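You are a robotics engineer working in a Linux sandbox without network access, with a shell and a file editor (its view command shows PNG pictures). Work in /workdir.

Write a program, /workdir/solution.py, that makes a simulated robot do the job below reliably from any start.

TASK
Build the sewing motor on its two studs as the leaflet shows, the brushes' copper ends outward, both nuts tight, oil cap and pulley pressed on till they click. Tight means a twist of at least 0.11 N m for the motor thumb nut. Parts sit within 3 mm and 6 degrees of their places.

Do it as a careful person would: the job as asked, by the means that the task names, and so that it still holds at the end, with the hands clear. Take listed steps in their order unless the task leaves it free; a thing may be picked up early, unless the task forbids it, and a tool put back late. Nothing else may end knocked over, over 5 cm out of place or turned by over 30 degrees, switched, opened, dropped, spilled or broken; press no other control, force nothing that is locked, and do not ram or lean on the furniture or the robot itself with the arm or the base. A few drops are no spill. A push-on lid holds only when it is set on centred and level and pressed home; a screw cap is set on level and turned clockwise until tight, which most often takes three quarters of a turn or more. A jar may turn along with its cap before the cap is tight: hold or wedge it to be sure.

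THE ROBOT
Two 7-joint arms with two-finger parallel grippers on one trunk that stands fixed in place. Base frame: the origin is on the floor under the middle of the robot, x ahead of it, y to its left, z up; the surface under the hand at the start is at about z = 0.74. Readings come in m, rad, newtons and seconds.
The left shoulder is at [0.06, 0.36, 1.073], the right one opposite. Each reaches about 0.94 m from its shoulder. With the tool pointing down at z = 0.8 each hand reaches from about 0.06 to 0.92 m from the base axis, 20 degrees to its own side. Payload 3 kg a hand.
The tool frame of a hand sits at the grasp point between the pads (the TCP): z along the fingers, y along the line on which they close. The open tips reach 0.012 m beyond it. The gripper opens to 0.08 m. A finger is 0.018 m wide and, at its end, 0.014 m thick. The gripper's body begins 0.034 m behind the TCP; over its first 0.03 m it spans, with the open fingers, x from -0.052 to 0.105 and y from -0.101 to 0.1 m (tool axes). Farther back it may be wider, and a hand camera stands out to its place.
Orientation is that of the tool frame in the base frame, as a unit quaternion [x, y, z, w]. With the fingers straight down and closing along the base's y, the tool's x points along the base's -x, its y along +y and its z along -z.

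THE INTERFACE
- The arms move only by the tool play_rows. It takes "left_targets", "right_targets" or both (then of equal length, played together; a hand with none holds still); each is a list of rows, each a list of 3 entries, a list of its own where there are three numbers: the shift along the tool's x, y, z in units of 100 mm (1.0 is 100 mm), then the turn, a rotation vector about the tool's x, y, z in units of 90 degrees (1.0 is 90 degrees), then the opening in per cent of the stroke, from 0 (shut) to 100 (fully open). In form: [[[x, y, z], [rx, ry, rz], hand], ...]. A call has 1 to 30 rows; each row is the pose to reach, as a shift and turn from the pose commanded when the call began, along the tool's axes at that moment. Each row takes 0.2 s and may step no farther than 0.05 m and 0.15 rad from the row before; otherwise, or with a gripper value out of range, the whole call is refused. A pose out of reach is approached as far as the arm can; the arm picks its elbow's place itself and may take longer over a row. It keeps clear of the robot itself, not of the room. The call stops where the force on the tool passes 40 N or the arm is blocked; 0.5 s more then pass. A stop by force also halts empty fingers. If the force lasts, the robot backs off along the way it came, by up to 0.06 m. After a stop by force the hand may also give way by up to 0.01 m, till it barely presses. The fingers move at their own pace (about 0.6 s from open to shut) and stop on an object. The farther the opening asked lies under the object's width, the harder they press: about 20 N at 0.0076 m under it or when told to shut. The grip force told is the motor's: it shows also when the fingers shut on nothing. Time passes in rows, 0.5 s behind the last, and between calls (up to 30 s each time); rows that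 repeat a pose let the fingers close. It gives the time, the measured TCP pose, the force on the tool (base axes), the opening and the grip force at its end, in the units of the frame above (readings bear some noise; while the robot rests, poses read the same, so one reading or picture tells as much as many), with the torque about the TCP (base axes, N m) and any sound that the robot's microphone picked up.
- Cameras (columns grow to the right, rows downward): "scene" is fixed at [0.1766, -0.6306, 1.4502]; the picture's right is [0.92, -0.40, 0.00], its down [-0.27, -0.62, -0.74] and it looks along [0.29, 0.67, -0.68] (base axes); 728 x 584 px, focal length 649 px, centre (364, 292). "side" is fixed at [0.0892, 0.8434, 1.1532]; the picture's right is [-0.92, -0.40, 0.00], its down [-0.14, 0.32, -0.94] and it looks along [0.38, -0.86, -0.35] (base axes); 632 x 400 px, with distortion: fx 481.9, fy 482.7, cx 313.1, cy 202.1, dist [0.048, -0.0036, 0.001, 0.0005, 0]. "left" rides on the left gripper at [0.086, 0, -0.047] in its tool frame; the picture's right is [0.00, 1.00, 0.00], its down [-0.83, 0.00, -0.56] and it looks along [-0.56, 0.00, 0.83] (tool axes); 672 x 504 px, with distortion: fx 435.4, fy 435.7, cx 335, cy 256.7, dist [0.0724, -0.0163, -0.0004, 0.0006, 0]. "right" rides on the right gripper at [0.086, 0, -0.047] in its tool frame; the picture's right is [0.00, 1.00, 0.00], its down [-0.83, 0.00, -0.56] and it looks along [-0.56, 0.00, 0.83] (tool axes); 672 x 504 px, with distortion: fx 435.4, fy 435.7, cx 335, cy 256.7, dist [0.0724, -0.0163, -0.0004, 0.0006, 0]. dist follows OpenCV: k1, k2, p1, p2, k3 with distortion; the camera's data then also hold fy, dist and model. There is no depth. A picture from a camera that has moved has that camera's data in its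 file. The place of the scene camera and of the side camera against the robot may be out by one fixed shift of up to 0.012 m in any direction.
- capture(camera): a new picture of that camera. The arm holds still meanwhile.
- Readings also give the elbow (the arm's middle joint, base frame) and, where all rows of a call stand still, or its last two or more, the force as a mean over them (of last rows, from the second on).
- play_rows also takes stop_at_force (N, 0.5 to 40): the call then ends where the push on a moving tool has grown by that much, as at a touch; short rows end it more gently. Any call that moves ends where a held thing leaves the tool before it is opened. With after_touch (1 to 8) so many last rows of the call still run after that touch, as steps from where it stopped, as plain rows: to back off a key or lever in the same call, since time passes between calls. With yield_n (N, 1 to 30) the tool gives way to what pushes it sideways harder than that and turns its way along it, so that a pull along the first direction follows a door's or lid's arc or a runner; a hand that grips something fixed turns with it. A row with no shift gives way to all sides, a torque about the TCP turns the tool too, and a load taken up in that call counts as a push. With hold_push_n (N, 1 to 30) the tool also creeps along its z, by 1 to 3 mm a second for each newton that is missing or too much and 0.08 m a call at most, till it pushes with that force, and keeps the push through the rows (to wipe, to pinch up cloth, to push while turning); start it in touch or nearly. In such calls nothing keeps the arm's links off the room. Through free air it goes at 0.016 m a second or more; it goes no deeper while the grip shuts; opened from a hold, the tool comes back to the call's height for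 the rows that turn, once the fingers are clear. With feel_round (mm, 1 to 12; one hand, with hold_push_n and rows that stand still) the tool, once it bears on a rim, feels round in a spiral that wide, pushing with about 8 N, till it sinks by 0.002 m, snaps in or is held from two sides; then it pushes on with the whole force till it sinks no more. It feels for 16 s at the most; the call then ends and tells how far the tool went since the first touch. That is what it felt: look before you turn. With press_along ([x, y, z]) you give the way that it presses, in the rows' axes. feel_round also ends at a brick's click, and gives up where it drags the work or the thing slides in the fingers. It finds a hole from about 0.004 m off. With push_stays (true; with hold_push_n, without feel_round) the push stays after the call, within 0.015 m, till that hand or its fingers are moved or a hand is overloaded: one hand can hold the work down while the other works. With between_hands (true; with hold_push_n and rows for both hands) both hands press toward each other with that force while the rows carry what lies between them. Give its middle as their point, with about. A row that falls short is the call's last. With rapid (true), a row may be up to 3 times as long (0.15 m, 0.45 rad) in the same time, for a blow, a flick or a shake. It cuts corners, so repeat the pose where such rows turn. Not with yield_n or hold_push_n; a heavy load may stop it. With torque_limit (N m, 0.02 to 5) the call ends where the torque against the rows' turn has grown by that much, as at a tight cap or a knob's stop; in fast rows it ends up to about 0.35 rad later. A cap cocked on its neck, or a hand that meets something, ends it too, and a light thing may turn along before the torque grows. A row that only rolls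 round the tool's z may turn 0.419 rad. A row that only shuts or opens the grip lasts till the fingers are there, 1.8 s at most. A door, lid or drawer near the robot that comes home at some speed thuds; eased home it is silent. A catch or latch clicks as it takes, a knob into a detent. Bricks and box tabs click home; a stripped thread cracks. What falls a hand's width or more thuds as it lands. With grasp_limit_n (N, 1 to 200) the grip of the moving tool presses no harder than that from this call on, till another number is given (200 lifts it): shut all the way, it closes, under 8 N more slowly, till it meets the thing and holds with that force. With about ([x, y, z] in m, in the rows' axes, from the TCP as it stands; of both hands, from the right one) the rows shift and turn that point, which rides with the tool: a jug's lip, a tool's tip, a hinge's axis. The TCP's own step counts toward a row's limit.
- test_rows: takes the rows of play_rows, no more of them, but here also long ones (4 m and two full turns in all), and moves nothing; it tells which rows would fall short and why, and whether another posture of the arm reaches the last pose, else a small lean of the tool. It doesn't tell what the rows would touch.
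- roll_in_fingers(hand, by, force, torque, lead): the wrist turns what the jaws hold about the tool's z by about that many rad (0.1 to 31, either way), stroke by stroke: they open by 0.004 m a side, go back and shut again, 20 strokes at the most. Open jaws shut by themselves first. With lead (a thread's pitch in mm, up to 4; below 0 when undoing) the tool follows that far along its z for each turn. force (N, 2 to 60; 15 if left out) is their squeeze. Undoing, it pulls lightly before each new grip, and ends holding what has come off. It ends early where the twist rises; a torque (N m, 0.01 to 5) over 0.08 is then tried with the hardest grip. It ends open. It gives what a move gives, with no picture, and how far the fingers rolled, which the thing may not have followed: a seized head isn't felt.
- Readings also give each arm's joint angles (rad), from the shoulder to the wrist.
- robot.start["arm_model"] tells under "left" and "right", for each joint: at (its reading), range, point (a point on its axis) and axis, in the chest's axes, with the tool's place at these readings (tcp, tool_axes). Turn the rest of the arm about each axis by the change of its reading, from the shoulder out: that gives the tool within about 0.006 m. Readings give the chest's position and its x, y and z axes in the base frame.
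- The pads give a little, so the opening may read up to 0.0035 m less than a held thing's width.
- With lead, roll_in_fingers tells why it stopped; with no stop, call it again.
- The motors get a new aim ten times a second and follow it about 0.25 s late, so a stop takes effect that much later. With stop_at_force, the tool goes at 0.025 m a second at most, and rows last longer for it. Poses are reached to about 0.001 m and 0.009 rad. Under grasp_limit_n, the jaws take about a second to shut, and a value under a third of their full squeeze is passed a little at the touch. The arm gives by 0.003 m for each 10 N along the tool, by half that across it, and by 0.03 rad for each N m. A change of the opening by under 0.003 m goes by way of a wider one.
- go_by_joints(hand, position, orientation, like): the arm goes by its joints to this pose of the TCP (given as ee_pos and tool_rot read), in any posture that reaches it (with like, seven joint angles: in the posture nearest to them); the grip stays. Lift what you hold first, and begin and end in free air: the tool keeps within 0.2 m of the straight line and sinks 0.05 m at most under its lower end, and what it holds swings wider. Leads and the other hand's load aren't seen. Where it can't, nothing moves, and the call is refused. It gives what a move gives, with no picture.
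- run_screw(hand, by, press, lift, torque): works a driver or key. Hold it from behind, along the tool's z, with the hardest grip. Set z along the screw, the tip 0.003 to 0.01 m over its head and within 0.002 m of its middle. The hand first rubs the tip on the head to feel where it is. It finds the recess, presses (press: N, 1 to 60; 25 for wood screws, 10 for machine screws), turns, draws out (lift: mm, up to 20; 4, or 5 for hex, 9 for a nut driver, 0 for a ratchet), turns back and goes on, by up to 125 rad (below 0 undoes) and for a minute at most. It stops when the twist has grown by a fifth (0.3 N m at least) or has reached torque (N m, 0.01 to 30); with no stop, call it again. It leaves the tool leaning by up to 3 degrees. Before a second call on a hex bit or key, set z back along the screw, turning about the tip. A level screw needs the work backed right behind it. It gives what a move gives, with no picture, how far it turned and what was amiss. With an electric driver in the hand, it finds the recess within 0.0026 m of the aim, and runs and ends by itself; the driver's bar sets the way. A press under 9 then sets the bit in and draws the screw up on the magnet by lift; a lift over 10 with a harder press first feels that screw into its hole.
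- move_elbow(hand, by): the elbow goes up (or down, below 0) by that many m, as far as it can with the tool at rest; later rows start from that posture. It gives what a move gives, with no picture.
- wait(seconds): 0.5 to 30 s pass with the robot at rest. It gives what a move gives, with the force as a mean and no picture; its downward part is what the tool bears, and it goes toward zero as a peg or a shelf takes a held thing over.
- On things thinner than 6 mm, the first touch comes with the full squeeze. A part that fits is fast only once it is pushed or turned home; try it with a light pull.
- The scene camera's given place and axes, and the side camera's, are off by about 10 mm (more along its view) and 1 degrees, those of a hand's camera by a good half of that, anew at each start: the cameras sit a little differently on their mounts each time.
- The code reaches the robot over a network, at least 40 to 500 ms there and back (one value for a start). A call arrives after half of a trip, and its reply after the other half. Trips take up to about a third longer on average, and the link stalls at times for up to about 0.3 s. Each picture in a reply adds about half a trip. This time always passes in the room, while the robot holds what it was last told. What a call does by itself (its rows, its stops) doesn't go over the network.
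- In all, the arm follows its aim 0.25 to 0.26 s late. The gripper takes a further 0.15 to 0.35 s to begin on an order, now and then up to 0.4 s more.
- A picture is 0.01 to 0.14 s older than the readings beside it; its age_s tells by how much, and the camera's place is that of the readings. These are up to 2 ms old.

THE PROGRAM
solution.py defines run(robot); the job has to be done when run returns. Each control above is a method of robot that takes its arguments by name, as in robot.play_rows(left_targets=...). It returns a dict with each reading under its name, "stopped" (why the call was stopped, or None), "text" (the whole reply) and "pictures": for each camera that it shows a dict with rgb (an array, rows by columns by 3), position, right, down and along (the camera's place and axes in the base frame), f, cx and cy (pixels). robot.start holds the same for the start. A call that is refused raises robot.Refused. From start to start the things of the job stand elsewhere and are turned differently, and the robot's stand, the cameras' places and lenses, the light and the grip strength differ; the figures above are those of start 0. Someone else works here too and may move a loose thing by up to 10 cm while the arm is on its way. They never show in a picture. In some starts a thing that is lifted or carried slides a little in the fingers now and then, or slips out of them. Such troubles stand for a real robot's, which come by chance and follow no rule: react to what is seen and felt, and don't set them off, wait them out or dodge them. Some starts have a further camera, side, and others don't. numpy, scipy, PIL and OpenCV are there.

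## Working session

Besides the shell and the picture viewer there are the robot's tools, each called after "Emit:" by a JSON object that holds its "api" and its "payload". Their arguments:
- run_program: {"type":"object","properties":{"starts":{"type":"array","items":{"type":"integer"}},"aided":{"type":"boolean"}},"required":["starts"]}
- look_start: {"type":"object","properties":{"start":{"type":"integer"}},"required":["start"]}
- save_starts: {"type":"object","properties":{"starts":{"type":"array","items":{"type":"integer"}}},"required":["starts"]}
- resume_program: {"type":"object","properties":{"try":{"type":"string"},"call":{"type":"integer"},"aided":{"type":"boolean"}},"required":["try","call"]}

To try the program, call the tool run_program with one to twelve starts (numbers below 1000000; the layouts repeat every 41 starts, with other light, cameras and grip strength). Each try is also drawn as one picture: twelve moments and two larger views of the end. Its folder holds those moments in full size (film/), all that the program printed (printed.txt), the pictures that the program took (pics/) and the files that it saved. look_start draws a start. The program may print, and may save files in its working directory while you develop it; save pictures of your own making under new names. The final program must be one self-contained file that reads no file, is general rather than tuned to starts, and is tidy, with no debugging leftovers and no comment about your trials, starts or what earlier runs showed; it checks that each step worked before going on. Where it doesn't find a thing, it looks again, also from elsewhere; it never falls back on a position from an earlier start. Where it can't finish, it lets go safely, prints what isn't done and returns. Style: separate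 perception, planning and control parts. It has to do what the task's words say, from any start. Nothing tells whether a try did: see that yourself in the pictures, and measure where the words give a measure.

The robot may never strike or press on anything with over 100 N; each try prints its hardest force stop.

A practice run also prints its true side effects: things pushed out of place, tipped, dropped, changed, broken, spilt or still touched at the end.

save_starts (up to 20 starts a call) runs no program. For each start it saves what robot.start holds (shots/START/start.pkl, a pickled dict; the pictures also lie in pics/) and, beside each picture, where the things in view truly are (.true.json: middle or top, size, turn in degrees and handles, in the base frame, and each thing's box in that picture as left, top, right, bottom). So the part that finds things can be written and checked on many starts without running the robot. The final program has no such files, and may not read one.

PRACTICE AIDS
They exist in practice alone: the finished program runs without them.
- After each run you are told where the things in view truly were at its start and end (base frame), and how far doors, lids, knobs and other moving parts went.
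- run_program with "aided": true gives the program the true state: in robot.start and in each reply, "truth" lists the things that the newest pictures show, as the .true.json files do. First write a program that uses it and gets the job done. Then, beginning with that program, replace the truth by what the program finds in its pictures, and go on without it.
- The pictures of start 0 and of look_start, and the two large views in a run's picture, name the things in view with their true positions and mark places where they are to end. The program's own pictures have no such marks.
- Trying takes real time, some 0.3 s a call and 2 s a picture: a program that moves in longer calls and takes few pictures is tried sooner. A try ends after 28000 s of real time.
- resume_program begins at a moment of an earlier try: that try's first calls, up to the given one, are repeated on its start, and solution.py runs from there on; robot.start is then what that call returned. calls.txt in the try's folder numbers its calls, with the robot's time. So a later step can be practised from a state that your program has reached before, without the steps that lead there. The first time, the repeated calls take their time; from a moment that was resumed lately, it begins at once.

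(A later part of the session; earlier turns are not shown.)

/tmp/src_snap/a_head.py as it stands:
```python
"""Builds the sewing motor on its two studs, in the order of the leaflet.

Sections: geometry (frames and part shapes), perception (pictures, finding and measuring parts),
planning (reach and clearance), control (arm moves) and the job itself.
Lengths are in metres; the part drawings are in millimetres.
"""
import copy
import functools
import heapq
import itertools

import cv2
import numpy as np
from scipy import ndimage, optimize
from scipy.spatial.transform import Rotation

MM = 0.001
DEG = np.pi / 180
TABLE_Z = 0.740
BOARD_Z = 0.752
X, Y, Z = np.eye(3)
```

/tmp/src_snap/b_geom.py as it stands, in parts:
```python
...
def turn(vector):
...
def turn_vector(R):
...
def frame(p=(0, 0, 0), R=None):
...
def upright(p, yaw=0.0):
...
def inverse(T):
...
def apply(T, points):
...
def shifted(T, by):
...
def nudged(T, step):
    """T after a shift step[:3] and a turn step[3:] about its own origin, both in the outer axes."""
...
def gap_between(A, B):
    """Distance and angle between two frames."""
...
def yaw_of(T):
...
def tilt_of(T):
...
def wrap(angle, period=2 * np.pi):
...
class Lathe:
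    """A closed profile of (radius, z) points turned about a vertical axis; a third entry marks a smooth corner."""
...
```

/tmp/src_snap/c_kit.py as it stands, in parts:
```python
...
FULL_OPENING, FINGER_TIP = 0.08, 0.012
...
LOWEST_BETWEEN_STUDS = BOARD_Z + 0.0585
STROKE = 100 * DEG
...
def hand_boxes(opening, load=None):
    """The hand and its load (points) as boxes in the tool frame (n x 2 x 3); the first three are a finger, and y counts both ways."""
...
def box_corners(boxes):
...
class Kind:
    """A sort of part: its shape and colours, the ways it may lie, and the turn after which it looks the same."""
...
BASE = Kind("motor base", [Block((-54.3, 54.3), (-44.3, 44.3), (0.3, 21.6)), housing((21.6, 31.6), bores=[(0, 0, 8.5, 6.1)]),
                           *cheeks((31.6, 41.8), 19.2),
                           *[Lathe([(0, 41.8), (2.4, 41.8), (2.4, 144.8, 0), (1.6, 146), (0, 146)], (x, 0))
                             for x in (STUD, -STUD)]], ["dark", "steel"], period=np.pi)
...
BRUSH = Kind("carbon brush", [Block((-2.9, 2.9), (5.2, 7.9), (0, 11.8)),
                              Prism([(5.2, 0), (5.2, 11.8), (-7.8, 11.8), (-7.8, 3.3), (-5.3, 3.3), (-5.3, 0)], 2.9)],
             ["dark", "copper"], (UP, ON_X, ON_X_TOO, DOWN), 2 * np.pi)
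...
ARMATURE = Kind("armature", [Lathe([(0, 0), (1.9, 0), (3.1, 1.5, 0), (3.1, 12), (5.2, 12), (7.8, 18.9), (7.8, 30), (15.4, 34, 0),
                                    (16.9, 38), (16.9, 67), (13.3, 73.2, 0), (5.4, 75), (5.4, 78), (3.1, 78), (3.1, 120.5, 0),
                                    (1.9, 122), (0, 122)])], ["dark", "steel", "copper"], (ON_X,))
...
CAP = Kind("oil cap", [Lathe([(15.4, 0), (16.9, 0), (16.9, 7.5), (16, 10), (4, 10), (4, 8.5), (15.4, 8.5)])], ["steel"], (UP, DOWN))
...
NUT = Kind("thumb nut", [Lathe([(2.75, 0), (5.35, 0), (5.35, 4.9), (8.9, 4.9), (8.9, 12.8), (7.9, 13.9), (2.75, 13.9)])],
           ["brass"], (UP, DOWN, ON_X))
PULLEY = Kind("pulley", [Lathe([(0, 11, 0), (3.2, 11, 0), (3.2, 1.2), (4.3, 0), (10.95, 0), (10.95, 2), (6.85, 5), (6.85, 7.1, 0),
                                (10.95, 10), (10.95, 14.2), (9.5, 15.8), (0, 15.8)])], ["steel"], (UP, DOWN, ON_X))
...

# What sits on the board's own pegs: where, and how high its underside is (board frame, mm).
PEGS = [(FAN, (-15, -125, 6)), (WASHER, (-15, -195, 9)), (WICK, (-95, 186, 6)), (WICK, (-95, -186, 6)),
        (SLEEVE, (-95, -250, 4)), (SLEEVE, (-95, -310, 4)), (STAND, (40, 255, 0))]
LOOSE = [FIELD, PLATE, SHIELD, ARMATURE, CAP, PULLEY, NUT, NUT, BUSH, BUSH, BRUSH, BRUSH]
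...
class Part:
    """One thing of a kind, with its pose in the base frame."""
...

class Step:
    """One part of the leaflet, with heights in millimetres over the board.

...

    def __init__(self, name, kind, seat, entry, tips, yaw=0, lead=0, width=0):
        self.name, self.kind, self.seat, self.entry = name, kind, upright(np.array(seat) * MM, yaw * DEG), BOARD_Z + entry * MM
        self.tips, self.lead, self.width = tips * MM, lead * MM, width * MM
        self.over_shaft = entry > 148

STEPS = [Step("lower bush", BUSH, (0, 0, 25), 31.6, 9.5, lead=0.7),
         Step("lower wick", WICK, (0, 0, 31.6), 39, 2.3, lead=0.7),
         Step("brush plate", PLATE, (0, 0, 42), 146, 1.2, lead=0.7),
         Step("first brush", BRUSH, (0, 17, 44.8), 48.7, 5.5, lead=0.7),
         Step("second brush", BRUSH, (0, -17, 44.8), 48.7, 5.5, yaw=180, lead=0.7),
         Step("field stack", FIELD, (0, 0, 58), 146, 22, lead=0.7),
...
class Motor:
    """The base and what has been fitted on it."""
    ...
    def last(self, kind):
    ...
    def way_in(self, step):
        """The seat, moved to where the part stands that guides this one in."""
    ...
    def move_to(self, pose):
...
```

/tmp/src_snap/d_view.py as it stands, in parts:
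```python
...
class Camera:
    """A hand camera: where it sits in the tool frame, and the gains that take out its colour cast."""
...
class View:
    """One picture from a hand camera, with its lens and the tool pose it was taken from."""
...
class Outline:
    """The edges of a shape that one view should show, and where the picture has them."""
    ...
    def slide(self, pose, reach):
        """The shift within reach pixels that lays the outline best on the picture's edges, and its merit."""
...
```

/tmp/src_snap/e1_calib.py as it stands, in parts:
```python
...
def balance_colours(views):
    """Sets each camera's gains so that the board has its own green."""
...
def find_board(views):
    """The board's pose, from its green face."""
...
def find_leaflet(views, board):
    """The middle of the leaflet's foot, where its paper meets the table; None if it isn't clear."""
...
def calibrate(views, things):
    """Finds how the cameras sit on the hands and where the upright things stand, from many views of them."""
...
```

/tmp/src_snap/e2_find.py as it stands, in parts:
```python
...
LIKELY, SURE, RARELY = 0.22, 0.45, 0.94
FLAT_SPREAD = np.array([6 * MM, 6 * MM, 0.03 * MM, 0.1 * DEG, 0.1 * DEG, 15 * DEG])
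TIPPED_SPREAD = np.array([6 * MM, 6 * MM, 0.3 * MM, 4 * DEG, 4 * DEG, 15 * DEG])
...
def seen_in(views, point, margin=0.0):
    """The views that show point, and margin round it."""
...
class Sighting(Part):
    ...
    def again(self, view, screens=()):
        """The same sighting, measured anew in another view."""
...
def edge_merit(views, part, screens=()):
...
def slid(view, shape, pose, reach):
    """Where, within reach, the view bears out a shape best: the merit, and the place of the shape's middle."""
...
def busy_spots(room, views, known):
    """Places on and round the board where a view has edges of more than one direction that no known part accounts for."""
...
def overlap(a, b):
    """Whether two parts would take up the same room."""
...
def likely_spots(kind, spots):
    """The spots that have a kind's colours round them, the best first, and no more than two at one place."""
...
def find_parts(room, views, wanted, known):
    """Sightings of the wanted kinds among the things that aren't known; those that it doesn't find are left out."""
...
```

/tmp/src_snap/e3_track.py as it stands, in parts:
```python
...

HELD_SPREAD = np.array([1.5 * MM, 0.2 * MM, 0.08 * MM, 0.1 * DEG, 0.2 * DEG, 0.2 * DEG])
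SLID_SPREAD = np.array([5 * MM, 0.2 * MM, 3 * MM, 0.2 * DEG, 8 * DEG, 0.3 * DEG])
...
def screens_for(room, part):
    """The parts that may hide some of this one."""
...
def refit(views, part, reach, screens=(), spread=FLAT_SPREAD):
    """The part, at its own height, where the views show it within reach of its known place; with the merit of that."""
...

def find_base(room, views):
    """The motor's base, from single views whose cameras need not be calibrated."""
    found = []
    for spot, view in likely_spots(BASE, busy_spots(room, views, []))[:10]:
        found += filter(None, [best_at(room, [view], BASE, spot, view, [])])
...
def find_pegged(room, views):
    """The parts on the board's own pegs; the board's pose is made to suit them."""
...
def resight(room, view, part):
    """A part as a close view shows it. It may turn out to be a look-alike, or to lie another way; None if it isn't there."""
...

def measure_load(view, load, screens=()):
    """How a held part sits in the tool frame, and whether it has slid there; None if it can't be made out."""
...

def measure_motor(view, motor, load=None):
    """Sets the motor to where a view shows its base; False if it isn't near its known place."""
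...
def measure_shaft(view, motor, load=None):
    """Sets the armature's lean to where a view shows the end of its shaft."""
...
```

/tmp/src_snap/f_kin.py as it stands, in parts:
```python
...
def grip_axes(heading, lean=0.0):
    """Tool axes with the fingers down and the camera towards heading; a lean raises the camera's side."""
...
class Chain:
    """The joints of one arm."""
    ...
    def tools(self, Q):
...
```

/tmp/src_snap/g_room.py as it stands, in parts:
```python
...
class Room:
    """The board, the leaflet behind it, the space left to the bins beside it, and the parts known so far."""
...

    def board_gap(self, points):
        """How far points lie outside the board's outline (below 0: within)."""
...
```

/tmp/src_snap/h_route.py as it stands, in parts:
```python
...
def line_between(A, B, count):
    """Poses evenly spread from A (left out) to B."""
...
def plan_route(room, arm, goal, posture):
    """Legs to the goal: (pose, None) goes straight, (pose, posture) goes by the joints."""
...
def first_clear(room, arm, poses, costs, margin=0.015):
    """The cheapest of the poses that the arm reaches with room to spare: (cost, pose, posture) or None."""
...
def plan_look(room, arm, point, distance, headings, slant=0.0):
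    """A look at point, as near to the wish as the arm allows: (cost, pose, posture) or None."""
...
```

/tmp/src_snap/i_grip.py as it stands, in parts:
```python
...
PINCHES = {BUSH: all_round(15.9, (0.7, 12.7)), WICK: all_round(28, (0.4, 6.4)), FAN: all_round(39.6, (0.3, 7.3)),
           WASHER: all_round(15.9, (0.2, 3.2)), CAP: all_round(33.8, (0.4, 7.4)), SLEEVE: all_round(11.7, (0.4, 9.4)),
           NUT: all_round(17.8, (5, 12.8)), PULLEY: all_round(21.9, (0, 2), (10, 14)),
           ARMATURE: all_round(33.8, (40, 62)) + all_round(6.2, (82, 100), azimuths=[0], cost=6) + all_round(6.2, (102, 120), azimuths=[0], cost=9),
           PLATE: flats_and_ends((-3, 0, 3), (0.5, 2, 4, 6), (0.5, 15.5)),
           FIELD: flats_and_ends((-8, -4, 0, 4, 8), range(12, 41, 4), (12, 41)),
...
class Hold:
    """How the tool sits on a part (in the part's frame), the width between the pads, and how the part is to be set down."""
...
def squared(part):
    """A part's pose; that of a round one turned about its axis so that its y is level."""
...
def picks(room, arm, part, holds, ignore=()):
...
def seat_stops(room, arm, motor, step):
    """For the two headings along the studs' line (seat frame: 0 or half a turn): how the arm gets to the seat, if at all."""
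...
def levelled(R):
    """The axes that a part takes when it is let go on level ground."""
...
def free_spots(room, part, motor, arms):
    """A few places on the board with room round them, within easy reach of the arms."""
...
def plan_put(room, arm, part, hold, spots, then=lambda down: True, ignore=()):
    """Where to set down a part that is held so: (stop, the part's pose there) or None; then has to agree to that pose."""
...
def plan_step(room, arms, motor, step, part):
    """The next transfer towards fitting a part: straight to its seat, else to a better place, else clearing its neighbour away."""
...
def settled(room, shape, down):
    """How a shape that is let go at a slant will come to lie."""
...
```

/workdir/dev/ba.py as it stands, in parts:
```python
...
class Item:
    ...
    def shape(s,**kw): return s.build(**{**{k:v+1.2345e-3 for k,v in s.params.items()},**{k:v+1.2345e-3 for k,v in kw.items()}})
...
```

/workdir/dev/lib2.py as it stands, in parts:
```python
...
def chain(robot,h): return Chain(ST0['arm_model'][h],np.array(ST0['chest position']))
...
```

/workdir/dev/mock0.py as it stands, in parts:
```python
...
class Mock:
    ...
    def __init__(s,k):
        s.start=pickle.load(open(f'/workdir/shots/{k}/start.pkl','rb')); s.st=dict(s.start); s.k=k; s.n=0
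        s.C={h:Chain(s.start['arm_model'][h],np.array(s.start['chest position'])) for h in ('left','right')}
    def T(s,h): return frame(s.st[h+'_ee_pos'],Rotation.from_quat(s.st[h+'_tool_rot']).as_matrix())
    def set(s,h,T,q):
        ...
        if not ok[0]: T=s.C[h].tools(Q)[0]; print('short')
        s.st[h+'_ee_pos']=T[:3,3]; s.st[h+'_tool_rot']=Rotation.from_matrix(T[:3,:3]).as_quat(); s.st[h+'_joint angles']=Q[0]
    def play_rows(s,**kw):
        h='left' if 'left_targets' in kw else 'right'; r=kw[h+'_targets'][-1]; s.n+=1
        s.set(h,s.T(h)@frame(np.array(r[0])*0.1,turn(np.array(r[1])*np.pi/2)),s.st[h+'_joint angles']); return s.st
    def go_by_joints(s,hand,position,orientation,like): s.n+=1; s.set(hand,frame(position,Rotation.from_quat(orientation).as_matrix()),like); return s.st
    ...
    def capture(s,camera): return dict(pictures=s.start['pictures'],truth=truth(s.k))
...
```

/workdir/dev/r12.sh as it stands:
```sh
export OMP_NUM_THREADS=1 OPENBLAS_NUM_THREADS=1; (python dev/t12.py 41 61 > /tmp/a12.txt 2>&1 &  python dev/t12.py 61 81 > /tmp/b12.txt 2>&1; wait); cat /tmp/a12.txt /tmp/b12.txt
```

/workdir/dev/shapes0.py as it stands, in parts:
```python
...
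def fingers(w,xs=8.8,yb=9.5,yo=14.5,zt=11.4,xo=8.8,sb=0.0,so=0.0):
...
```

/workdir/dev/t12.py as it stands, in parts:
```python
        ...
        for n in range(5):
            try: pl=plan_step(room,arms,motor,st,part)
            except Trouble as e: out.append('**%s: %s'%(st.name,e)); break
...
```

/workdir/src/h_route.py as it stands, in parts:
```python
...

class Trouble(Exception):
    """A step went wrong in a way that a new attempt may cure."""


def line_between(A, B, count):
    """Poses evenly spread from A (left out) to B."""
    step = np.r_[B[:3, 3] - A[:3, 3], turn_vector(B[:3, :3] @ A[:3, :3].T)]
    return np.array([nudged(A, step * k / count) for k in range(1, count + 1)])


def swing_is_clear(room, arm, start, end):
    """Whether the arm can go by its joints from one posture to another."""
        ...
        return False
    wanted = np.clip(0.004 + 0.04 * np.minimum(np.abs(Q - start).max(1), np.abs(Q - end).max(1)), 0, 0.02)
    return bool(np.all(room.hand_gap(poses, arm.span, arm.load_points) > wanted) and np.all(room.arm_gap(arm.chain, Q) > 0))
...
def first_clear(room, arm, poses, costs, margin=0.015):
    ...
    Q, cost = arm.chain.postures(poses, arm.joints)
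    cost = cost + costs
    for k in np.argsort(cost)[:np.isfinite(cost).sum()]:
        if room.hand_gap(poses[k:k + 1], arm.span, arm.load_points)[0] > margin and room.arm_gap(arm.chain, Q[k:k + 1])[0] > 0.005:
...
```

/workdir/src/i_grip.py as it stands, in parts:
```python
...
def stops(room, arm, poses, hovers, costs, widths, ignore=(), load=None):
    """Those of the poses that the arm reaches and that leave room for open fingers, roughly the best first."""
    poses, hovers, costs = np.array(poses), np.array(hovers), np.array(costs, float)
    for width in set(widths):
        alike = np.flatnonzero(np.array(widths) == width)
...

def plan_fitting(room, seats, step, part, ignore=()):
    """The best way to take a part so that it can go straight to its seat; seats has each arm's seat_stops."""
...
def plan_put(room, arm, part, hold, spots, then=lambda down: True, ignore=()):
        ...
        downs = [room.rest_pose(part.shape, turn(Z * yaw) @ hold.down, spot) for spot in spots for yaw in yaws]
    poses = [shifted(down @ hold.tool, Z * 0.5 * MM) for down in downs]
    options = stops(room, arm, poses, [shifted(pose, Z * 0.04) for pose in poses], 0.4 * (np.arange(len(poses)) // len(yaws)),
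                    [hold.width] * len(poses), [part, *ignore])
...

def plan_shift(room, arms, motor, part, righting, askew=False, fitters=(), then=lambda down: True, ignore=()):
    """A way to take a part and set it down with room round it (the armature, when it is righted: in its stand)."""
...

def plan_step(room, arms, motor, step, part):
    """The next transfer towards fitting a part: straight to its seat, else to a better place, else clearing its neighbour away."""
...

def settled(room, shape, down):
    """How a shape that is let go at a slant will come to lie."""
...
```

```bash
cd /workdir; cat > src/k_arm.py <<'E'


# ======================================================================================
# Control: one arm
# ======================================================================================

class Load:
    """What a hand holds: its kind, its pose in the tool frame, and the width between the pads."""

    def __init__(self, kind, in_hand, width):
        self.kind, self.shape, self.in_hand, self.width = kind, kind.shape, in_hand, width


class Slipped(Trouble):
    """A held part has left the fingers, somewhere over place."""

    def __init__(self, kind, place):
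        super().__init__("the %s slipped out" % kind.name)
        self.kind, self.place = kind, place


class Arm:
    """Moves one arm, and keeps its last readings, the pose it was told (aim) and what it holds.

    While the hand is close to something, way_out has the opening and the pose that take it clear again.
    """

    def __init__(self, robot, side):
        self.robot, self.side = robot, side
        self.chain = Chain(robot.start["arm_model"][side], np.array(robot.start["chest position"]))
        self.camera = Camera(side)
        self.load = self.way_out = None
        self.parked = False
        self.heard = ""
        self.missed = []
        self.read(robot.start)
        self.aim = self.pose
        self.opening = min(self.width, FULL_OPENING)

    def read(self, reply):
        self.pose = frame(reply[self.side + "_ee_pos"], Rotation.from_quat(reply[self.side + "_tool_rot"]).as_matrix())
        self.joints = np.array(reply[self.side + "_joint angles"])
        self.force = np.array(reply.get(self.side + "_mean force", reply[self.side + "_force"]))
        self.torque = np.array(reply[self.side + "_wrist_torque"])
        self.width = reply[self.side + "_width"]
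        self.stopped = reply.get("stopped")
        self.heard += "".join(line for line in reply.get("text", "").splitlines() if line.startswith("heard"))

    def check_load(self):
        if self.load and self.width < max(0.4 * self.load.width, 0.002):
            kind, self.load = self.load.kind, None
            raise Slipped(kind, self.pose[:3, 3])

    @property
    def span(self):
        """The opening to reckon with for clearance."""
        return self.width if self.load else self.opening

    @property
    def load_points(self):
        return apply(self.load.in_hand, self.load.shape.points) if self.load else None

    def play(self, rows, **options):
        """Plays rows of (pose, opening); True if they all ran."""
        base = inverse(self.aim)
        targets = [[list((base @ pose)[:3, 3] / 0.1), list(turn_vector((base @ pose)[:3, :3]) / (np.pi / 2)),
                    float(np.clip(100 * opening / FULL_OPENING, 0, 100))] for pose, opening in rows]
        path = [self.aim] + [pose for pose, _ in rows]
        self.read(self.robot.play_rows(**{self.side + "_targets": targets}, **options))
        self.aim, self.opening = rows[-1]
        self.parked = False
        if self.stopped:
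            self.aim = nearest_on(path, self.pose)
        distance, angle = gap_between(self.aim, self.pose)
        astray = np.linalg.norm(self.force) < 4 and (distance > 0.004 or angle > 0.03)
        if astray:
            self.aim = self.pose
        self.check_load()
        return not (self.stopped or astray)

    def move(self, target, pace=0.045, rest=0, opening=None, **options):
        """Goes straight to target in rows of pace metres, then rests for some rows; True if it got there."""
        opening = self.opening if opening is None else opening
        distance, angle = gap_between(self.aim, target)
        line = line_between(self.aim, target, int(max(1, np.ceil(distance / pace), np.ceil(angle / 0.14))))
        rows = [(pose, opening) for pose in line] + [(target, opening)] * rest
        return all(self.play(rows[k:k + 30], **options) for k in range(0, len(rows), 30))

    def go(self, target, **options):
        if not self.move(target, **options):
            raise Trouble("the %s arm didn't get there (%s)" % (self.side, self.stopped or "out of reach"))

    def nudge(self, by):
        """A small shift. The arm doesn't follow steps under a millimetre, so it goes by way of a longer one."""
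        goal = shifted(self.aim, by)
        self.play([(goal @ frame(Z * -0.003), self.opening), (goal, self.opening)])

    def grip(self, opening):
        if opening > 0:
            self.load = None
        self.play([(self.aim, opening)])

    def wait(self, seconds=0.5):
        self.read(self.robot.wait(seconds=seconds))
        self.check_load()

    def withdraw(self):
        """Takes the hand clear of what it was working on."""
        if self.way_out:
            opening, pose = self.way_out
            if not self.load and abs(self.opening - opening) > 1e-4:
                self.grip(opening)
            self.way_out = None
            self.move(pose, pace=0.015)

    def swing(self, pose, joints, splits=2):
        """Goes by the joints; in halves where the robot doesn't take it at once."""
        try:
            self.read(self.robot.go_by_joints(hand=self.side, position=list(pose[:3, 3]), like=list(joints),
                                              orientation=list(Rotation.from_matrix(pose[:3, :3]).as_quat())))
        except self.robot.Refused as refusal:
            if not splits:
                raise Trouble("the %s arm refused a move: %s" % (self.side, refusal))
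            middle = (self.joints + joints) / 2
            self.swing(self.chain.tools(middle[None])[0], middle, splits - 1)
            self.swing(pose, joints, splits - 1)
            return
        self.parked = False
        self.aim = self.pose if self.stopped else pose
        self.check_load()
        if self.stopped:
            raise Trouble("the %s arm was stopped on its way (%s)" % (self.side, self.stopped))

    def travel(self, room, goal, posture, opening=None):
        """Goes to goal by a route that keeps clear of the room; empty fingers end at the given opening."""
        if opening is not None and opening < self.opening - 1e-4:
            self.grip(opening)
        try:
            for pose, joints in plan_route(room, self, goal, posture):
                self.go(pose) if joints is None else self.swing(pose, joints)
        except Slipped:
            raise
        except Trouble:
            self.missed.append(goal)
            raise
        if opening is not None and opening > self.opening + 1e-4:
            self.grip(opening)

    def park(self, room):
        """Swings out to its own side, where the other arm doesn't come."""
        if not self.parked:
            place = self.chain.pivots[0] * [1, 1, 0] + [0.3, 0.3 * self.chain.side, 1.13]
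            found = first_clear(room, self, [frame(place, grip_axes(h * DEG)) for h in range(0, 360, 45)], 0)
            self.travel(room, *found[1:])
            self.parked = True

    def look(self):
        """A picture, once the arm has come to rest."""
        self.wait()
        picture = self.robot.capture(camera=self.side)["pictures"][self.side]
        return View(picture, self.camera, self.pose[:3, 3], self.width)
E
cat > src/m_bench.py <<'E'


# ======================================================================================
# The job: looking round
# ======================================================================================

SWEEP = [(-0.09, 0.33), (0.1, 0.33), (0.1, 0.11), (-0.09, 0.11)]
ANY_HEADING = np.arange(4) * np.pi / 2


class Bench:
    """The two arms and what is known of the room; it takes the looks that keep this true."""

    def __init__(self, robot):
        self.arms = [Arm(robot, side) for side in ("left", "right")]
        self.room = Room()
        self.motor = None
        self.refuted = []

    def make_way_for(self, arm):
        for other in self.arms:
            if other is not arm and self.room.board is not None:
                other.park(self.room)

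    def see(self, point, distance, headings=ANY_HEADING, slant=0.0, arm=None):
        """Views of point: one, by the given arm or the one that is placed best, or none if no arm gets there."""
        for _ in range(3):
            looks = [(look[0] + 1.5 * looker.parked, looker, look[1:]) for looker in ([arm] if arm else self.arms)
                     if (look := plan_look(self.room, looker, point, distance, headings, slant))]
            if not looks:
                break
            _, looker, goal = min(looks, key=lambda look: look[0])
            try:
                self.make_way_for(looker)
                looker.travel(self.room, *goal, None if looker.load else FULL_OPENING)
                return [looker.look()]
            except Slipped:
                raise
            except Trouble as trouble:
                print(trouble)
        return []

    def sweep(self, arm, heading=0.0, slant=0.0):
        """Views that cover the arm's half of the board and the table round it."""
        return [view for x, y in SWEEP for view in
                self.see(apply(self.room.board, [x, y * arm.chain.side, 0]), 0.33, [heading, heading + np.pi], slant, arm)]

    def circle(self, base, arm):
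        """Close views of the base from four sides."""
        return [view for k in range(4) for view in
                self.see(base.middle, 0.21, [yaw_of(base.pose) + (25 + 90 * k) * DEG], CAMERA_PITCH, arm)]

    def survey(self, heading=0.0):
        """Finds the board, the base and the parts, and how the hand cameras sit."""
        room = self.room
        for arm in self.arms:
            arm.move(shifted(arm.aim, Z * (1.14 - arm.aim[2, 3])))
        high = [view for arm in self.arms for view in
                self.see(np.array([0.52, 0.2 * arm.chain.side, BOARD_Z]), 0.54, [np.pi + heading], 8 * DEG, arm)]
        room.board = find_board(high)
        balance_colours(high)
        base = find_base(room, high) or find_base(room, [view for arm in self.arms for view in self.sweep(arm, heading + np.pi / 2)])
        if base is None:
            raise Trouble("the motor's base isn't in sight")
        base = Part(BASE, upright([*base.pose[:2, 3], BOARD_Z], yaw_of(base.pose)))
        room.parts, wide, close = [base], [], []
        for arm in self.arms:
            wide += self.sweep(arm, heading)
            close += self.circle(base, arm)
        calibrate(high + wide + close, [base])
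        if any(sum(edge_merit([view], base) > 0.3 for view in close if view.camera is arm.camera) < 2 for arm in self.arms):
            raise Trouble("the views of the base don't agree")
        room.board = find_board(wide)
        balance_colours(wide)
        room.parts += find_pegged(room, wide)
        room.stand = room.parts[-1]
        room.leaflet = find_leaflet(high + wide, room.board)
        self.motor = Motor(base)
        room.parts += find_parts(room, wide, LOOSE, room.parts)

    def loose(self, kind=None):
        """The known parts that still have to be fitted."""
        return [part for part in self.room.parts if part.kind in PINCHES and part not in self.motor.parts and kind in (None, part.kind)]

    def refresh(self, views):
        """Forgets the loose parts that the views don't bear out, and finds those that are missing."""
        room = self.room
        for part in self.loose():
            near = seen_in(views, part.middle, part.shape.radius)
            if near and not part.on_peg and refit(near, part, 0.003, screens_for(room, part)).merit < LIKELY:
                room.parts.remove(part)
        wanted = [step.kind for step in STEPS[len(self.motor.parts) - 1:]]
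        for part in self.loose():
            if part.kind in wanted:
                wanted.remove(part.kind)
        phantoms = [part for part in self.refuted if sum(overlap(part, other) for other in self.refuted) > 1]
        room.parts += find_parts(room, views, wanted, room.parts + phantoms)

    def look_near(self, place):
        """Looks over the ground round a place where a part was last."""
        self.refresh(self.see(np.array([*place[:2], BOARD_Z]), 0.32))

    def look_everywhere(self, turn_number):
        """Looks over the whole bench, from other sides each time."""
        heading, slant = [(90, 0), (45, 22), (135, 22), (0, 0)][turn_number % 4]
        self.refresh([view for arm in sorted(self.arms, key=lambda arm: arm.parked) for view in self.sweep(arm, heading * DEG, slant * DEG)])

    def find_motor(self):
        """Finds the motor again after it has been moved."""
        views = self.see(self.motor.base.middle, 0.36, slant=10 * DEG)
        base = find_base(self.room, views, self.loose(), self.motor.parts[1:])
        if base is None:
            raise Trouble("the motor isn't in sight")
        self.motor.move_to(upright([*base.pose[:2, 3], BOARD_Z], yaw_of(turned_like(base, self.motor.base.pose))))
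E
cat > src/n_job.py <<'E'


# ======================================================================================
# The job: taking, setting down and fitting parts
# ======================================================================================

GENTLY, FIRMLY, SNAPPING = 7, 11, 26
TIGHT = 0.16
NUT_OPENING = 0.024


class Builder:
    """Works through the leaflet."""

    def __init__(self, bench):
        self.bench, self.room, self.motor = bench, bench.room, bench.motor

    def take(self, plan):
        """Picks a part up; False if a close look shows that it doesn't lie as was planned for."""
        arm, part, room = plan.arm, plan.part, self.room
        self.bench.make_way_for(arm)
        arm.travel(room, plan.pick.hover, plan.pick.posture, plan.pick.opening)
        found = resight(room, arm.look(), part)
        room.parts.remove(part)
        if found is None:
            self.bench.refuted.append(part)
            self.bench.look_near(part.middle)
            return False
        found.pose = turned_like(found, part.pose)
        room.parts.append(found)
        distance, angle = gap_between(squared(found) @ plan.hold.tool, plan.pick.pose)
        pick = found.kind is part.kind and distance < 0.005 and angle < 7 * DEG and next(picks(room, arm, found, [plan.hold]), None)
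        if not pick:
            return False
        self.close_on(arm, found, pick, plan.hold)
        return True

    def close_on(self, arm, part, pick, hold):
        """Comes down round a part, grips it and lifts it."""
        arm.move(pick.hover @ frame(Z * 0.01), opening=pick.opening)
        arm.way_out = pick.opening, pick.hover
        arm.move(pick.pose, pace=0.01, stop_at_force=GENTLY)
        arm.wait()
        miss = pick.pose[:3, 3] - arm.pose[:3, 3]
        if np.linalg.norm(miss) > 0.0025:
            arm.missed.append(pick.hover)
            raise Trouble("the fingers didn't get round the %s" % part.kind.name)
        if np.linalg.norm(miss) > 0.0007 and np.linalg.norm(arm.force) < 2:
            arm.nudge(miss)
        arm.grip(0)
        if not (0.003 if hold.askew else hold.width - 0.0035) < arm.width < hold.width + 0.0025:
            arm.missed.append(pick.hover)
            raise Trouble("the grip on the %s is %.1f mm wide" % (part.kind.name, arm.width / MM))
        self.room.lift(part)
        arm.load = Load(part.kind, measure_gripped(arm.look(), part, hold.askew), arm.width)
        arm.way_out = pick.opening, shifted(arm.aim, Z * 0.04)
        arm.withdraw()

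    def check_hold(self, arm, view):
        """Measures the load anew; how far it has slid and turned in the fingers."""
        before = arm.load.in_hand
        arm.load.in_hand = measure_load(view, arm.load)
        return slide_between(arm.load.shape, before, arm.load.in_hand)

    def set_down(self, arm, hold=None, put=None, down=None):
        """Sets the load down as planned; without a plan, on a free spot and much as it hangs."""
        load, room = arm.load, self.room
        for attempt in range(3):
            if put is None:
                put, down = plan_unloading(room, arm, self.motor, hold)
            arm.travel(room, put.hover, put.posture)
            distance, angle = self.check_hold(arm, arm.look())
            if attempt == 2 or (distance < 0.002 and angle < 4 * DEG):
                break
            put = None
        goal = shifted(arm.aim, apply(down, load.shape.middle) - apply(arm.pose @ load.in_hand, load.shape.middle))
        in_stand = load.kind is ARMATURE and tilt_of(down) < 50 * DEG
        if in_stand:
            goal = shifted(arm.aim, down[:3, 3] - (arm.pose @ load.in_hand)[:3, 3])
        arm.way_out = put.opening, shifted(goal, Z * 0.04)
        arm.go(shifted(goal, Z * 0.02))
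        if in_stand:
            if self.push_home(arm, goal[2, 3], GENTLY) > 0.004:
                raise Trouble("the armature didn't go into its stand")
        else:
            arm.move(shifted(goal, Z * -0.0015), pace=0.005, stop_at_force=3)
        arm.withdraw_empty = None
        arm.grip(put.opening)
        room.parts.append(Part(load.kind, settled(room, load.shape, down), on_peg=in_stand))
        arm.withdraw()

    def push_home(self, arm, height, force, deeper=0.0015):
        """Lowers the load till the tool is at height, feeling for the way where it is blocked; how far short it stays."""
        short = np.inf
        for attempt in range(5):
            before = short
            arm.move(shifted(arm.aim, Z * (height - deeper - arm.aim[2, 3])), pace=0.005, stop_at_force=force)
            short = arm.pose[2, 3] - height
            if short < 0.0012:
                break
            if before - short < 0.001:
                self.feel_round(arm, force)
                short = np.inf if attempt < 4 else arm.pose[2, 3] - height
        return short

    @staticmethod
    def feel_round(arm, force):
        down = list(-arm.aim[2, :3])
        arm.play([(arm.aim, arm.opening)] * 2, hold_push_n=max(force, 9), feel_round=3, press_along=down)
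        arm.aim = frame(arm.pose[:3, 3], arm.aim[:3, :3])

    def sight_motor(self, arm, step):
        """Looks at the load and the motor together; the shift that brings the load over its way in."""
        view = arm.look()
        distance, angle = self.check_hold(arm, view)
        if distance > 0.002 or angle > 3 * DEG:
            raise Trouble("the %s has slid in the fingers" % step.name)
        if not measure_motor(view, self.motor, arm.load):
            raise MotorMoved("the motor isn't where it was")
        if step.over_shaft and (view.tool @ arm.load.in_hand)[2, 3] > step.entry + 0.015:
            measure_shaft(view, self.motor, arm.load)
        return (self.motor.way_in(step)[:3, 3] - (view.tool @ arm.load.in_hand)[:3, 3]) * [1, 1, 0]

    def line_up(self, arm, step):
        """Brings the load to just over its way in; gives the tool's height at which it is seated, and the opening that frees it."""
        half, seat = plan_seating(self.room, arm, self.motor, step)
        arm.travel(self.room, seat.hover, seat.posture)
        miss = self.sight_motor(arm, step)
        if np.linalg.norm(miss) > 0.015:
            raise Trouble("the motor has shifted")
        heading = wrap(yaw_of(self.motor.way_in(step)) + half * np.pi - yaw_of(arm.aim))
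        over = nudged(arm.aim, np.r_[miss, Z * heading])
        hang = arm.load.in_hand[2, 3]
        arm.go(over)
        arm.way_out = seat.opening, over
        arm.go(shifted(over, Z * (max(step.entry + 0.003 + hang, LOWEST_BETWEEN_STUDS) - over[2, 3])), stop_at_force=GENTLY)
        for _ in range(5):
            miss = self.sight_motor(arm, step)
            if np.linalg.norm(miss) < step.play:
                break
            arm.nudge(miss)
        return self.motor.seat(step)[2, 3] + hang, seat.opening

    def fit(self, arm, step):
        """Puts the load on the motor, and makes sure that it sits in its place."""
        height, opening = self.line_up(arm, step)
        arm.heard = ""
        if step.kind is NUT:
            self.screw_down(arm, step, height)
        elif step.kind in (CAP, PULLEY):
            self.push_home(arm, height + 0.002, FIRMLY, 0)
            arm.move(shifted(arm.aim, Z * (height - 0.007 - arm.aim[2, 3])), pace=0.002, stop_at_force=SNAPPING)
        elif arm.aim[2, 3] > LOWEST_BETWEEN_STUDS + 0.001:
            if self.push_home(arm, max(height, LOWEST_BETWEEN_STUDS + 0.0015), FIRMLY) > 0.004:
                raise Trouble("the %s didn't go in" % step.name)
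        arm.grip(0.021 if step.kind is BRUSH else min(opening, arm.width + 0.009))
        clear = arm.way_out[1]
        arm.way_out = arm.opening, clear
        arm.move(shifted(arm.aim, Z * min(0.045, clear[2, 3] - arm.aim[2, 3])), pace=0.015)
        view = arm.look()
        measure_motor(view, self.motor)
        part = measure_seated(view, self.motor, step)
        self.motor.parts.append(part)
        self.room.parts.append(part)
        arm.withdraw()

    def screw_down(self, arm, step, height):
        """Runs the nut down stroke by stroke, till it resists with the twist that makes it tight."""
        middle = frame([*arm.aim[:2, 3], height], arm.aim[:3, :3])
        if self.push_home(arm, height + 0.0045, 5) > 0.003:
            raise Trouble("the %s didn't go onto its stud" % step.name)
        middle[:2, 3] = (arm.pose @ arm.load.in_hand)[:2, 3] + (arm.aim - arm.pose)[:2, 3]

        def rolled(angle, sink=0.0):
            return middle @ upright(Z * sink, angle)

        for stroke in range(45):
            arm.load = None
            back = line_between(arm.aim, rolled(-STROKE / 2), 5)
            arm.play([(arm.aim, NUT_OPENING)] + [(pose, NUT_OPENING) for pose in back] + [(back[-1], NUT_OPENING), (back[-1], 0)])
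            if not 0.014 < arm.width < 0.02:
                raise Trouble("the fingers lost the %s" % step.name)
            if not arm.play([(pose, 0) for pose in line_between(arm.aim, rolled(STROKE / 2, 0.0008), 10)], torque_limit=TIGHT):
                break
        else:
            raise Trouble("the %s doesn't come tight" % step.name)
        arm.grip(NUT_OPENING)
        arm.move(middle)

    def recover(self, trouble):
        """Frees the hands after a trouble."""
        for arm in self.bench.arms:
            arm.withdraw()
        if isinstance(trouble, MotorMoved):
            self.bench.find_motor()
        for arm in self.bench.arms:
            if arm.load:
                self.set_down(arm)
        if isinstance(trouble, Slipped):
            self.bench.look_near(trouble.place)

    def attempt(self, step):
        """One transfer towards a step; True once its part is fitted."""
        for turn_number in range(4):
            if not self.bench.loose(step.kind):
                self.bench.look_everywhere(turn_number)
        if not self.bench.loose(step.kind):
            raise Trouble("the %s isn't to be found" % step.kind.name)
        plan = plan_step(self.room, self.bench.arms, self.motor, step, self.bench.loose(step.kind))
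        if not self.take(plan):
            return False
        if plan.put:
            self.set_down(plan.arm, plan.hold, plan.put, plan.down)
            return False
        self.fit(plan.arm, step)
        return True

    def complete(self, step):
        """Tries till a step is done; False if it can't be."""
        trouble = None
        for _ in range(16):
            try:
                if trouble:
                    self.recover(trouble)
                    trouble = None
                if self.attempt(step):
                    return True
            except Trouble as error:
                print("%s: %s" % (step.name, error))
                trouble = error
        return False


def run(robot):
    bench = Bench(robot)
    bench.survey()
    builder = Builder(bench)
    for step in STEPS:
        if not builder.complete(step):
            break
    for arm in bench.arms:
        arm.park(bench.room)
E
python - <<'E'
p='src/n_job.py'; s=open(p).read(); s=s.replace("        arm.withdraw_empty = None\n",""); open(p,'w').write(s)
p='src/h_route.py'; s=open(p).read()
s=s.replace('''class Trouble(Exception):
    """A step went wrong in a way that a new attempt may cure."""


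''','')
s=s.replace('''def swing_is_clear(''','''def nearest_on(path, pose):
    """The pose on a path of poses that is most like the given one."""
    fine = [path[0]] + [between for A, B in zip(path, path[1:]) for between in line_between(A, B, 24)]
    return min(fine, key=lambda other: np.linalg.norm((other - pose)[:3] * [0.05, 0.05, 0.05, 1]))


def dislike(arm, poses):
    """An extra cost for poses like those at which the arm has failed before."""
    return sum((5.0 * (np.linalg.norm((poses - missed)[:, :3] * [0.04, 0.04, 0.04, 1], axis=(1, 2)) < 0.03) for missed in arm.missed),
               np.zeros(len(poses)))


def swing_is_clear(''')
s=s.replace("    cost = cost + costs\n","    cost = cost + costs + dislike(arm, poses)\n")
s=s.replace('''    wanted = np.clip(0.004 + 0.04''','''    lowest = (box_corners(hand_boxes(arm.span, arm.load_points)) @ poses[:, 2, :3].T + path[:, 2]).min(0)
    under_way = np.minimum(*(np.linalg.norm((path - path[k])[:, :2], axis=1) for k in (0, -1))) > 0.02
    if np.any(under_way & (lowest < BOARD_Z + 0.058)):
        return False
    wanted = np.clip(0.004 + 0.04''')
open(p,'w').write(s)

p='src/a_head.py'; s=open(p).read()
s=s.rstrip('\n')+'''


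class Trouble(Exception):
    """A step went wrong in a way that a new attempt may cure."""


class MotorMoved(Trouble):
    """The motor isn't at its known place."""
'''
open(p,'w').write(s)

p='src/c_kit.py'; s=open(p).read()
s=s.replace('''
# What sits on the board's own pegs''','''EMPTY_PEG = Kind("empty peg", [Lathe([(0, 0), (12, 0), (12, 9), (3, 9), (3, 20), (0, 20)])], ["table"])

# What sits on the board's own pegs''')
s=s.replace("def __init__(self, name, kind, seat, entry, tips, yaw=0, lead=0, width=0):","def __init__(self, name, kind, seat, entry, tips, yaw=0, lead=0, width=0, play=0.6):")
s=s.replace("self.tips, self.lead, self.width = tips * MM, lead * MM, width * MM","self.tips, self.lead, self.width, self.play = tips * MM, lead * MM, width * MM, play * MM")
s=s.replace("31.6, 9.5, lead=0.7)","31.6, 9.5, lead=0.7, play=0.25)").replace("48.7, 5.5, lead=0.7)","48.7, 5.5, lead=0.7, play=0.3)").replace("yaw=180, lead=0.7)","yaw=180, lead=0.7, play=0.3)")
s=s.replace('''class Step:''','''def turned_like(part, pose):
    """A part's pose, turned about its own axis as near to the given one as its symmetry allows."""
    change, period = yaw_of(inverse(part.pose) @ pose), part.kind.period
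    return part.pose @ upright((0, 0, 0), np.round(change / period) * period if period else change)


class Step:''')
open(p,'w').write(s)

p='src/g_room.py'; s=open(p).read()
s=s.replace('''    def board_gap(self, points):''','''    def lift(self, part):
        """Takes a part out of the room; the peg that it sat on stays."""
        self.parts.remove(part)
        if part.on_peg and part.kind is not ARMATURE:
            self.parts.append(Part(EMPTY_PEG, frame([*part.pose[:2, 3], BOARD_Z]), on_peg=True))

    def board_gap(self, points):''')
open(p,'w').write(s)

p='src/e2_find.py'; s=open(p).read()
s=s.replace("FLAT_SPREAD = np.array([6 * MM, 6 * MM, 0.03 * MM, 0.1 * DEG, 0.1 * DEG, 15 * DEG])","FLAT_SPREAD = np.array([6 * MM, 6 * MM, 0.03 * MM, 0.01 * DEG, 0.01 * DEG, 15 * DEG])")
open(p,'w').write(s)

p='src/e3_track.py'; s=open(p).read()
s=s.replace('''def find_base(room, views):
    """The motor's base, from single views whose cameras need not be calibrated."""
    found = []
    for spot, view in likely_spots(BASE, busy_spots(room, views, []))[:10]:''','''def find_base(room, views, known=(), fitted=()):
    """The motor's base, from single views whose cameras need not be calibrated."""
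    found = []
    for spot, view in likely_spots(BASE, busy_spots(room, views, known))[:10]:''')
a=s.index("def measure_load"); b=s.index("def measure_motor")
s=s[:a]+'''def slide_between(shape, A, B):
    """How far a shape's middle shifts and its axis turns from one pose to another."""
    return np.linalg.norm(apply(A, shape.middle) - apply(B, shape.middle)), np.arccos(np.clip(A[:3, 2] @ B[:3, 2], -1, 1))


def measure_gripped(view, part, askew):
    """How a part that has just been gripped, and still lies on the ground, sits in the tool frame."""
    in_hand = inverse(view.tool) @ part.pose
    if askew:
        return in_hand
    across = inverse(in_hand)[:3, 1]
    if part.kind.period:
        across = across * [1, 1, 0] if abs(across[2]) < 0.5 else across
        square = np.eye(3)[np.abs(across).argmax()] * np.sign(across[np.abs(across).argmax()])
        across = square if across @ square > np.cos(8 * DEG) else across
    else:
        across = across * [1, 1, 0]
    middle = apply(in_hand, part.shape.middle)
    R = swing(in_hand[:3, :3] @ across, Y) @ in_hand[:3, :3]
    in_hand = frame(middle * [1, 0, 1] - R @ part.shape.middle, R)
    level = np.c_[np.cross(view.tool[:3, 1], Z), view.tool[:3, 1], Z]
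    return inverse(view.tool) @ fit([view], part.shape, view.tool @ in_hand, GRIPPED_SPREAD, level, reaches=(6, 4, 3, 2))


def measure_load(view, load):
    """How a held part sits in the tool frame: as before, unless the view shows that it has slid."""
    def rated(in_hand):
        return edge_merit([view], Part(load.kind, view.tool @ in_hand)), in_hand

    def fitted(start):
        return rated(inverse(view.tool) @ fit([view], load.shape, view.tool @ start, SLID_SPREAD, view.tool[:3, :3], reaches=(6, 4, 3, 2)))

    kept = rated(load.in_hand)
    if kept[0] > 0.55:
        return load.in_hand
    starts = [frame([x, 0, z], turn(Y * pitch * DEG)) @ load.in_hand
              for x in np.arange(-6, 6.1, 2) * MM for z in np.arange(-2, 10.1, 2) * MM for pitch in (-16, -8, 0, 8, 16)]
    edges = Outline.of(view, load.shape, view.tool @ load.in_hand, (), 120)
    starts.sort(key=lambda start: -edges.slide(view.tool @ start, 2)[1])
    merit, in_hand = max(map(fitted, [load.in_hand] + starts[:5]), key=lambda result: result[0])
    return in_hand if merit > max(kept[0] + 0.12, 0.3) else load.in_hand


'''+s[b:]
s=s.replace("HELD_SPREAD = np.array([1.5 * MM, 0.2 * MM, 0.08 * MM, 0.1 * DEG, 0.2 * DEG, 0.2 * DEG])","GRIPPED_SPREAD = np.array([1.5 * MM, 0.2 * MM, 0.05 * MM, 0.05 * DEG, 0.05 * DEG, 0.1 * DEG])\nSEATED_SPREAD = np.array([0.3 * MM, 0.3 * MM, 3 * MM, 2 * DEG, 2 * DEG, 2 * DEG])")
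s+='''

def measure_seated(view, motor, step):
    """The part of a step, as a view shows it at or a little over its seat."""
    seat = motor.way_in(step)
    found = [refit([view], Part(step.kind, shifted(seat, Z * rise * MM)), 0, motor.parts, SEATED_SPREAD) for rise in (0, 2, 4, 7)]
    return max(found, key=lambda part: part.merit)
'''
open(p,'w').write(s)

p='src/i_grip.py'; s=open(p).read()
s=s.replace("    poses, hovers, costs = np.array(poses), np.array(hovers), np.array(costs, float)\n","    poses, hovers = np.array(poses), np.array(hovers)\n    costs = costs + dislike(arm, hovers)\n")
s=s.replace('''def plan_fitting(''','''def plan_seating(room, arm, motor, step):
    """How an arm that holds the part gets to its seat: the half turn (0 or 1) and the stop."""
    seats = seat_stops(room, arm, motor, step)
    if step.kind is BRUSH:
        seats = {half: stop for half, stop in seats.items() if (arm.load.in_hand[0, 0] < 0) == half}
    if not seats:
        raise Trouble("the %s arm doesn't reach the motor" % arm.side)
    return min(seats.items(), key=lambda seat: seat[1].cost)


def plan_fitting(''')
s=s.replace('''    poses = [shifted(down @ hold.tool, Z * 0.5 * MM) for down in downs]
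''','''    lowest = apply(downs[0] @ hold.tool, box_corners(hand_boxes(hold.width + 14 * MM)))[:, 2].min() - BOARD_Z
    poses = [shifted(down @ hold.tool, Z * np.clip(0.001 - lowest, 0.0005, 0.008)) for down in downs]
''')
s=s.replace('''def plan_shift(''','''def plan_unloading(room, arm, motor, hold=None):
    """Where to set down what an arm holds: turned as hold has it if that can be, else much as it hangs in an upright hand."""
    load = arm.load
    part = Part(load.kind, arm.pose @ load.in_hand)
    spots = free_spots(room, part, motor, [arm])
    for down in [hold.down] * bool(hold) + [levelled(grip_axes(0, lean * DEG) @ load.in_hand[:3, :3]) for lean in (0, 30, -20)]:
        put = plan_put(room, arm, part, Hold(inverse(load.in_hand), load.width + 1.2 * MM, down=down), spots) if spots else None
        if put:
            return put
    raise Trouble("no place to set down the %s" % load.kind.name)


def plan_shift(''')
a=s.index("def plan_step"); b=s.index("def settled")
s=s[:a]+'''def plan_step(room, arms, motor, step, parts):
    """The next transfer towards fitting one of the parts: straight to its seat, else to a better place, else clearing a neighbour away."""
    seats = {arm: seat_stops(room, arm, motor, step) for arm in arms}
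    fitters = [arm for arm in arms if seats[arm]]
    if not fitters:
        raise Trouble("no arm reaches the motor")

    def shift(part, ignore=()):
        def can_go_on(down):
            there = Part(part.kind, settled(room, part.shape, down))
            if tilt_of(down) < 50 * DEG:
                return plan_fitting(room, seats, step, there, [part])
            return plan_shift(room, arms, motor, there, True, fitters=fitters, ignore=[part])

        ways = [(True, False)] * bool(tilt_of(part.pose) > 50 * DEG) + [(False, False), (False, True)]
        return first(plan_shift(room, arms, motor, part, righting, askew, fitters, can_go_on, ignore) for righting, askew in ways)

    def clearing(part):
        near = sorted((other for other in room.parts if other is not part and other.kind in PINCHES and other not in motor.parts
                       and not other.on_peg), key=lambda other: np.linalg.norm(other.middle - part.middle) - other.shape.radius)
        return first(plan_shift(room, arms, motor, other, False, askew) for other in near[:3]
                     if plan_fitting(room, seats, step, part, [other]) or shift(part, [other]) for askew in (False, True))

    parts = sorted(parts, key=lambda part: -part.merit)
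    plan = first(plan_fitting(room, seats, step, part) for part in parts) or first(map(shift, parts)) or first(map(clearing, parts))
    if plan is None:
        raise Trouble("no way to take the %s" % step.kind.name)
    return plan


def first(options):
    return next(filter(None, options), None)


'''+s[b:]
open(p,'w').write(s)
p='dev/t12.py'; s=open(p).read()
s=s.replace("plan_step(room,arms,motor,st,part)","plan_step(room,arms,motor,st,[part])"); open(p,'w').write(s)
E
python -c "exec(open('dev/all.py').read())"; wc -l /tmp/a.txt
```

```text
7 /tmp/a.txt
```

```bash
cd /workdir; df -h /workdir | tail -1; du -sh runs; ls runs/021_start80/pics | head -6; cat runs/021_start80/pics/$(ls runs/021_start80/pics | grep json | head -1); tail -12 runs/021_start80/printed.txt | cut -c1-300; cat /tmp/a.txt /tmp/b.txt | wc -l
```

```text
/dev/vda        252G  3.3G   78G   5% /
1.5G	runs
000_left.json
000_left.png
000_right.json
000_right.png
000_scene.json
000_scene.png
{"position": [0.4353, 0.2156, 1.1005], "right": [0.0001, 1.0, -0.0012], "down": [0.8275, 0.0006, 0.5615], "along": [0.5615, -0.001, -0.8275], "f": 435.4, "cx": 335.0, "cy": 256.7, "fy": 435.7, "dist": [0.0724, -0.0163, -0.0004, 0.0006, 0], "model": "radial", "age_s": 0.03}near the left arm refused a move: it found no way there; nothing moved
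28 182 s real; cpu 8
16
```

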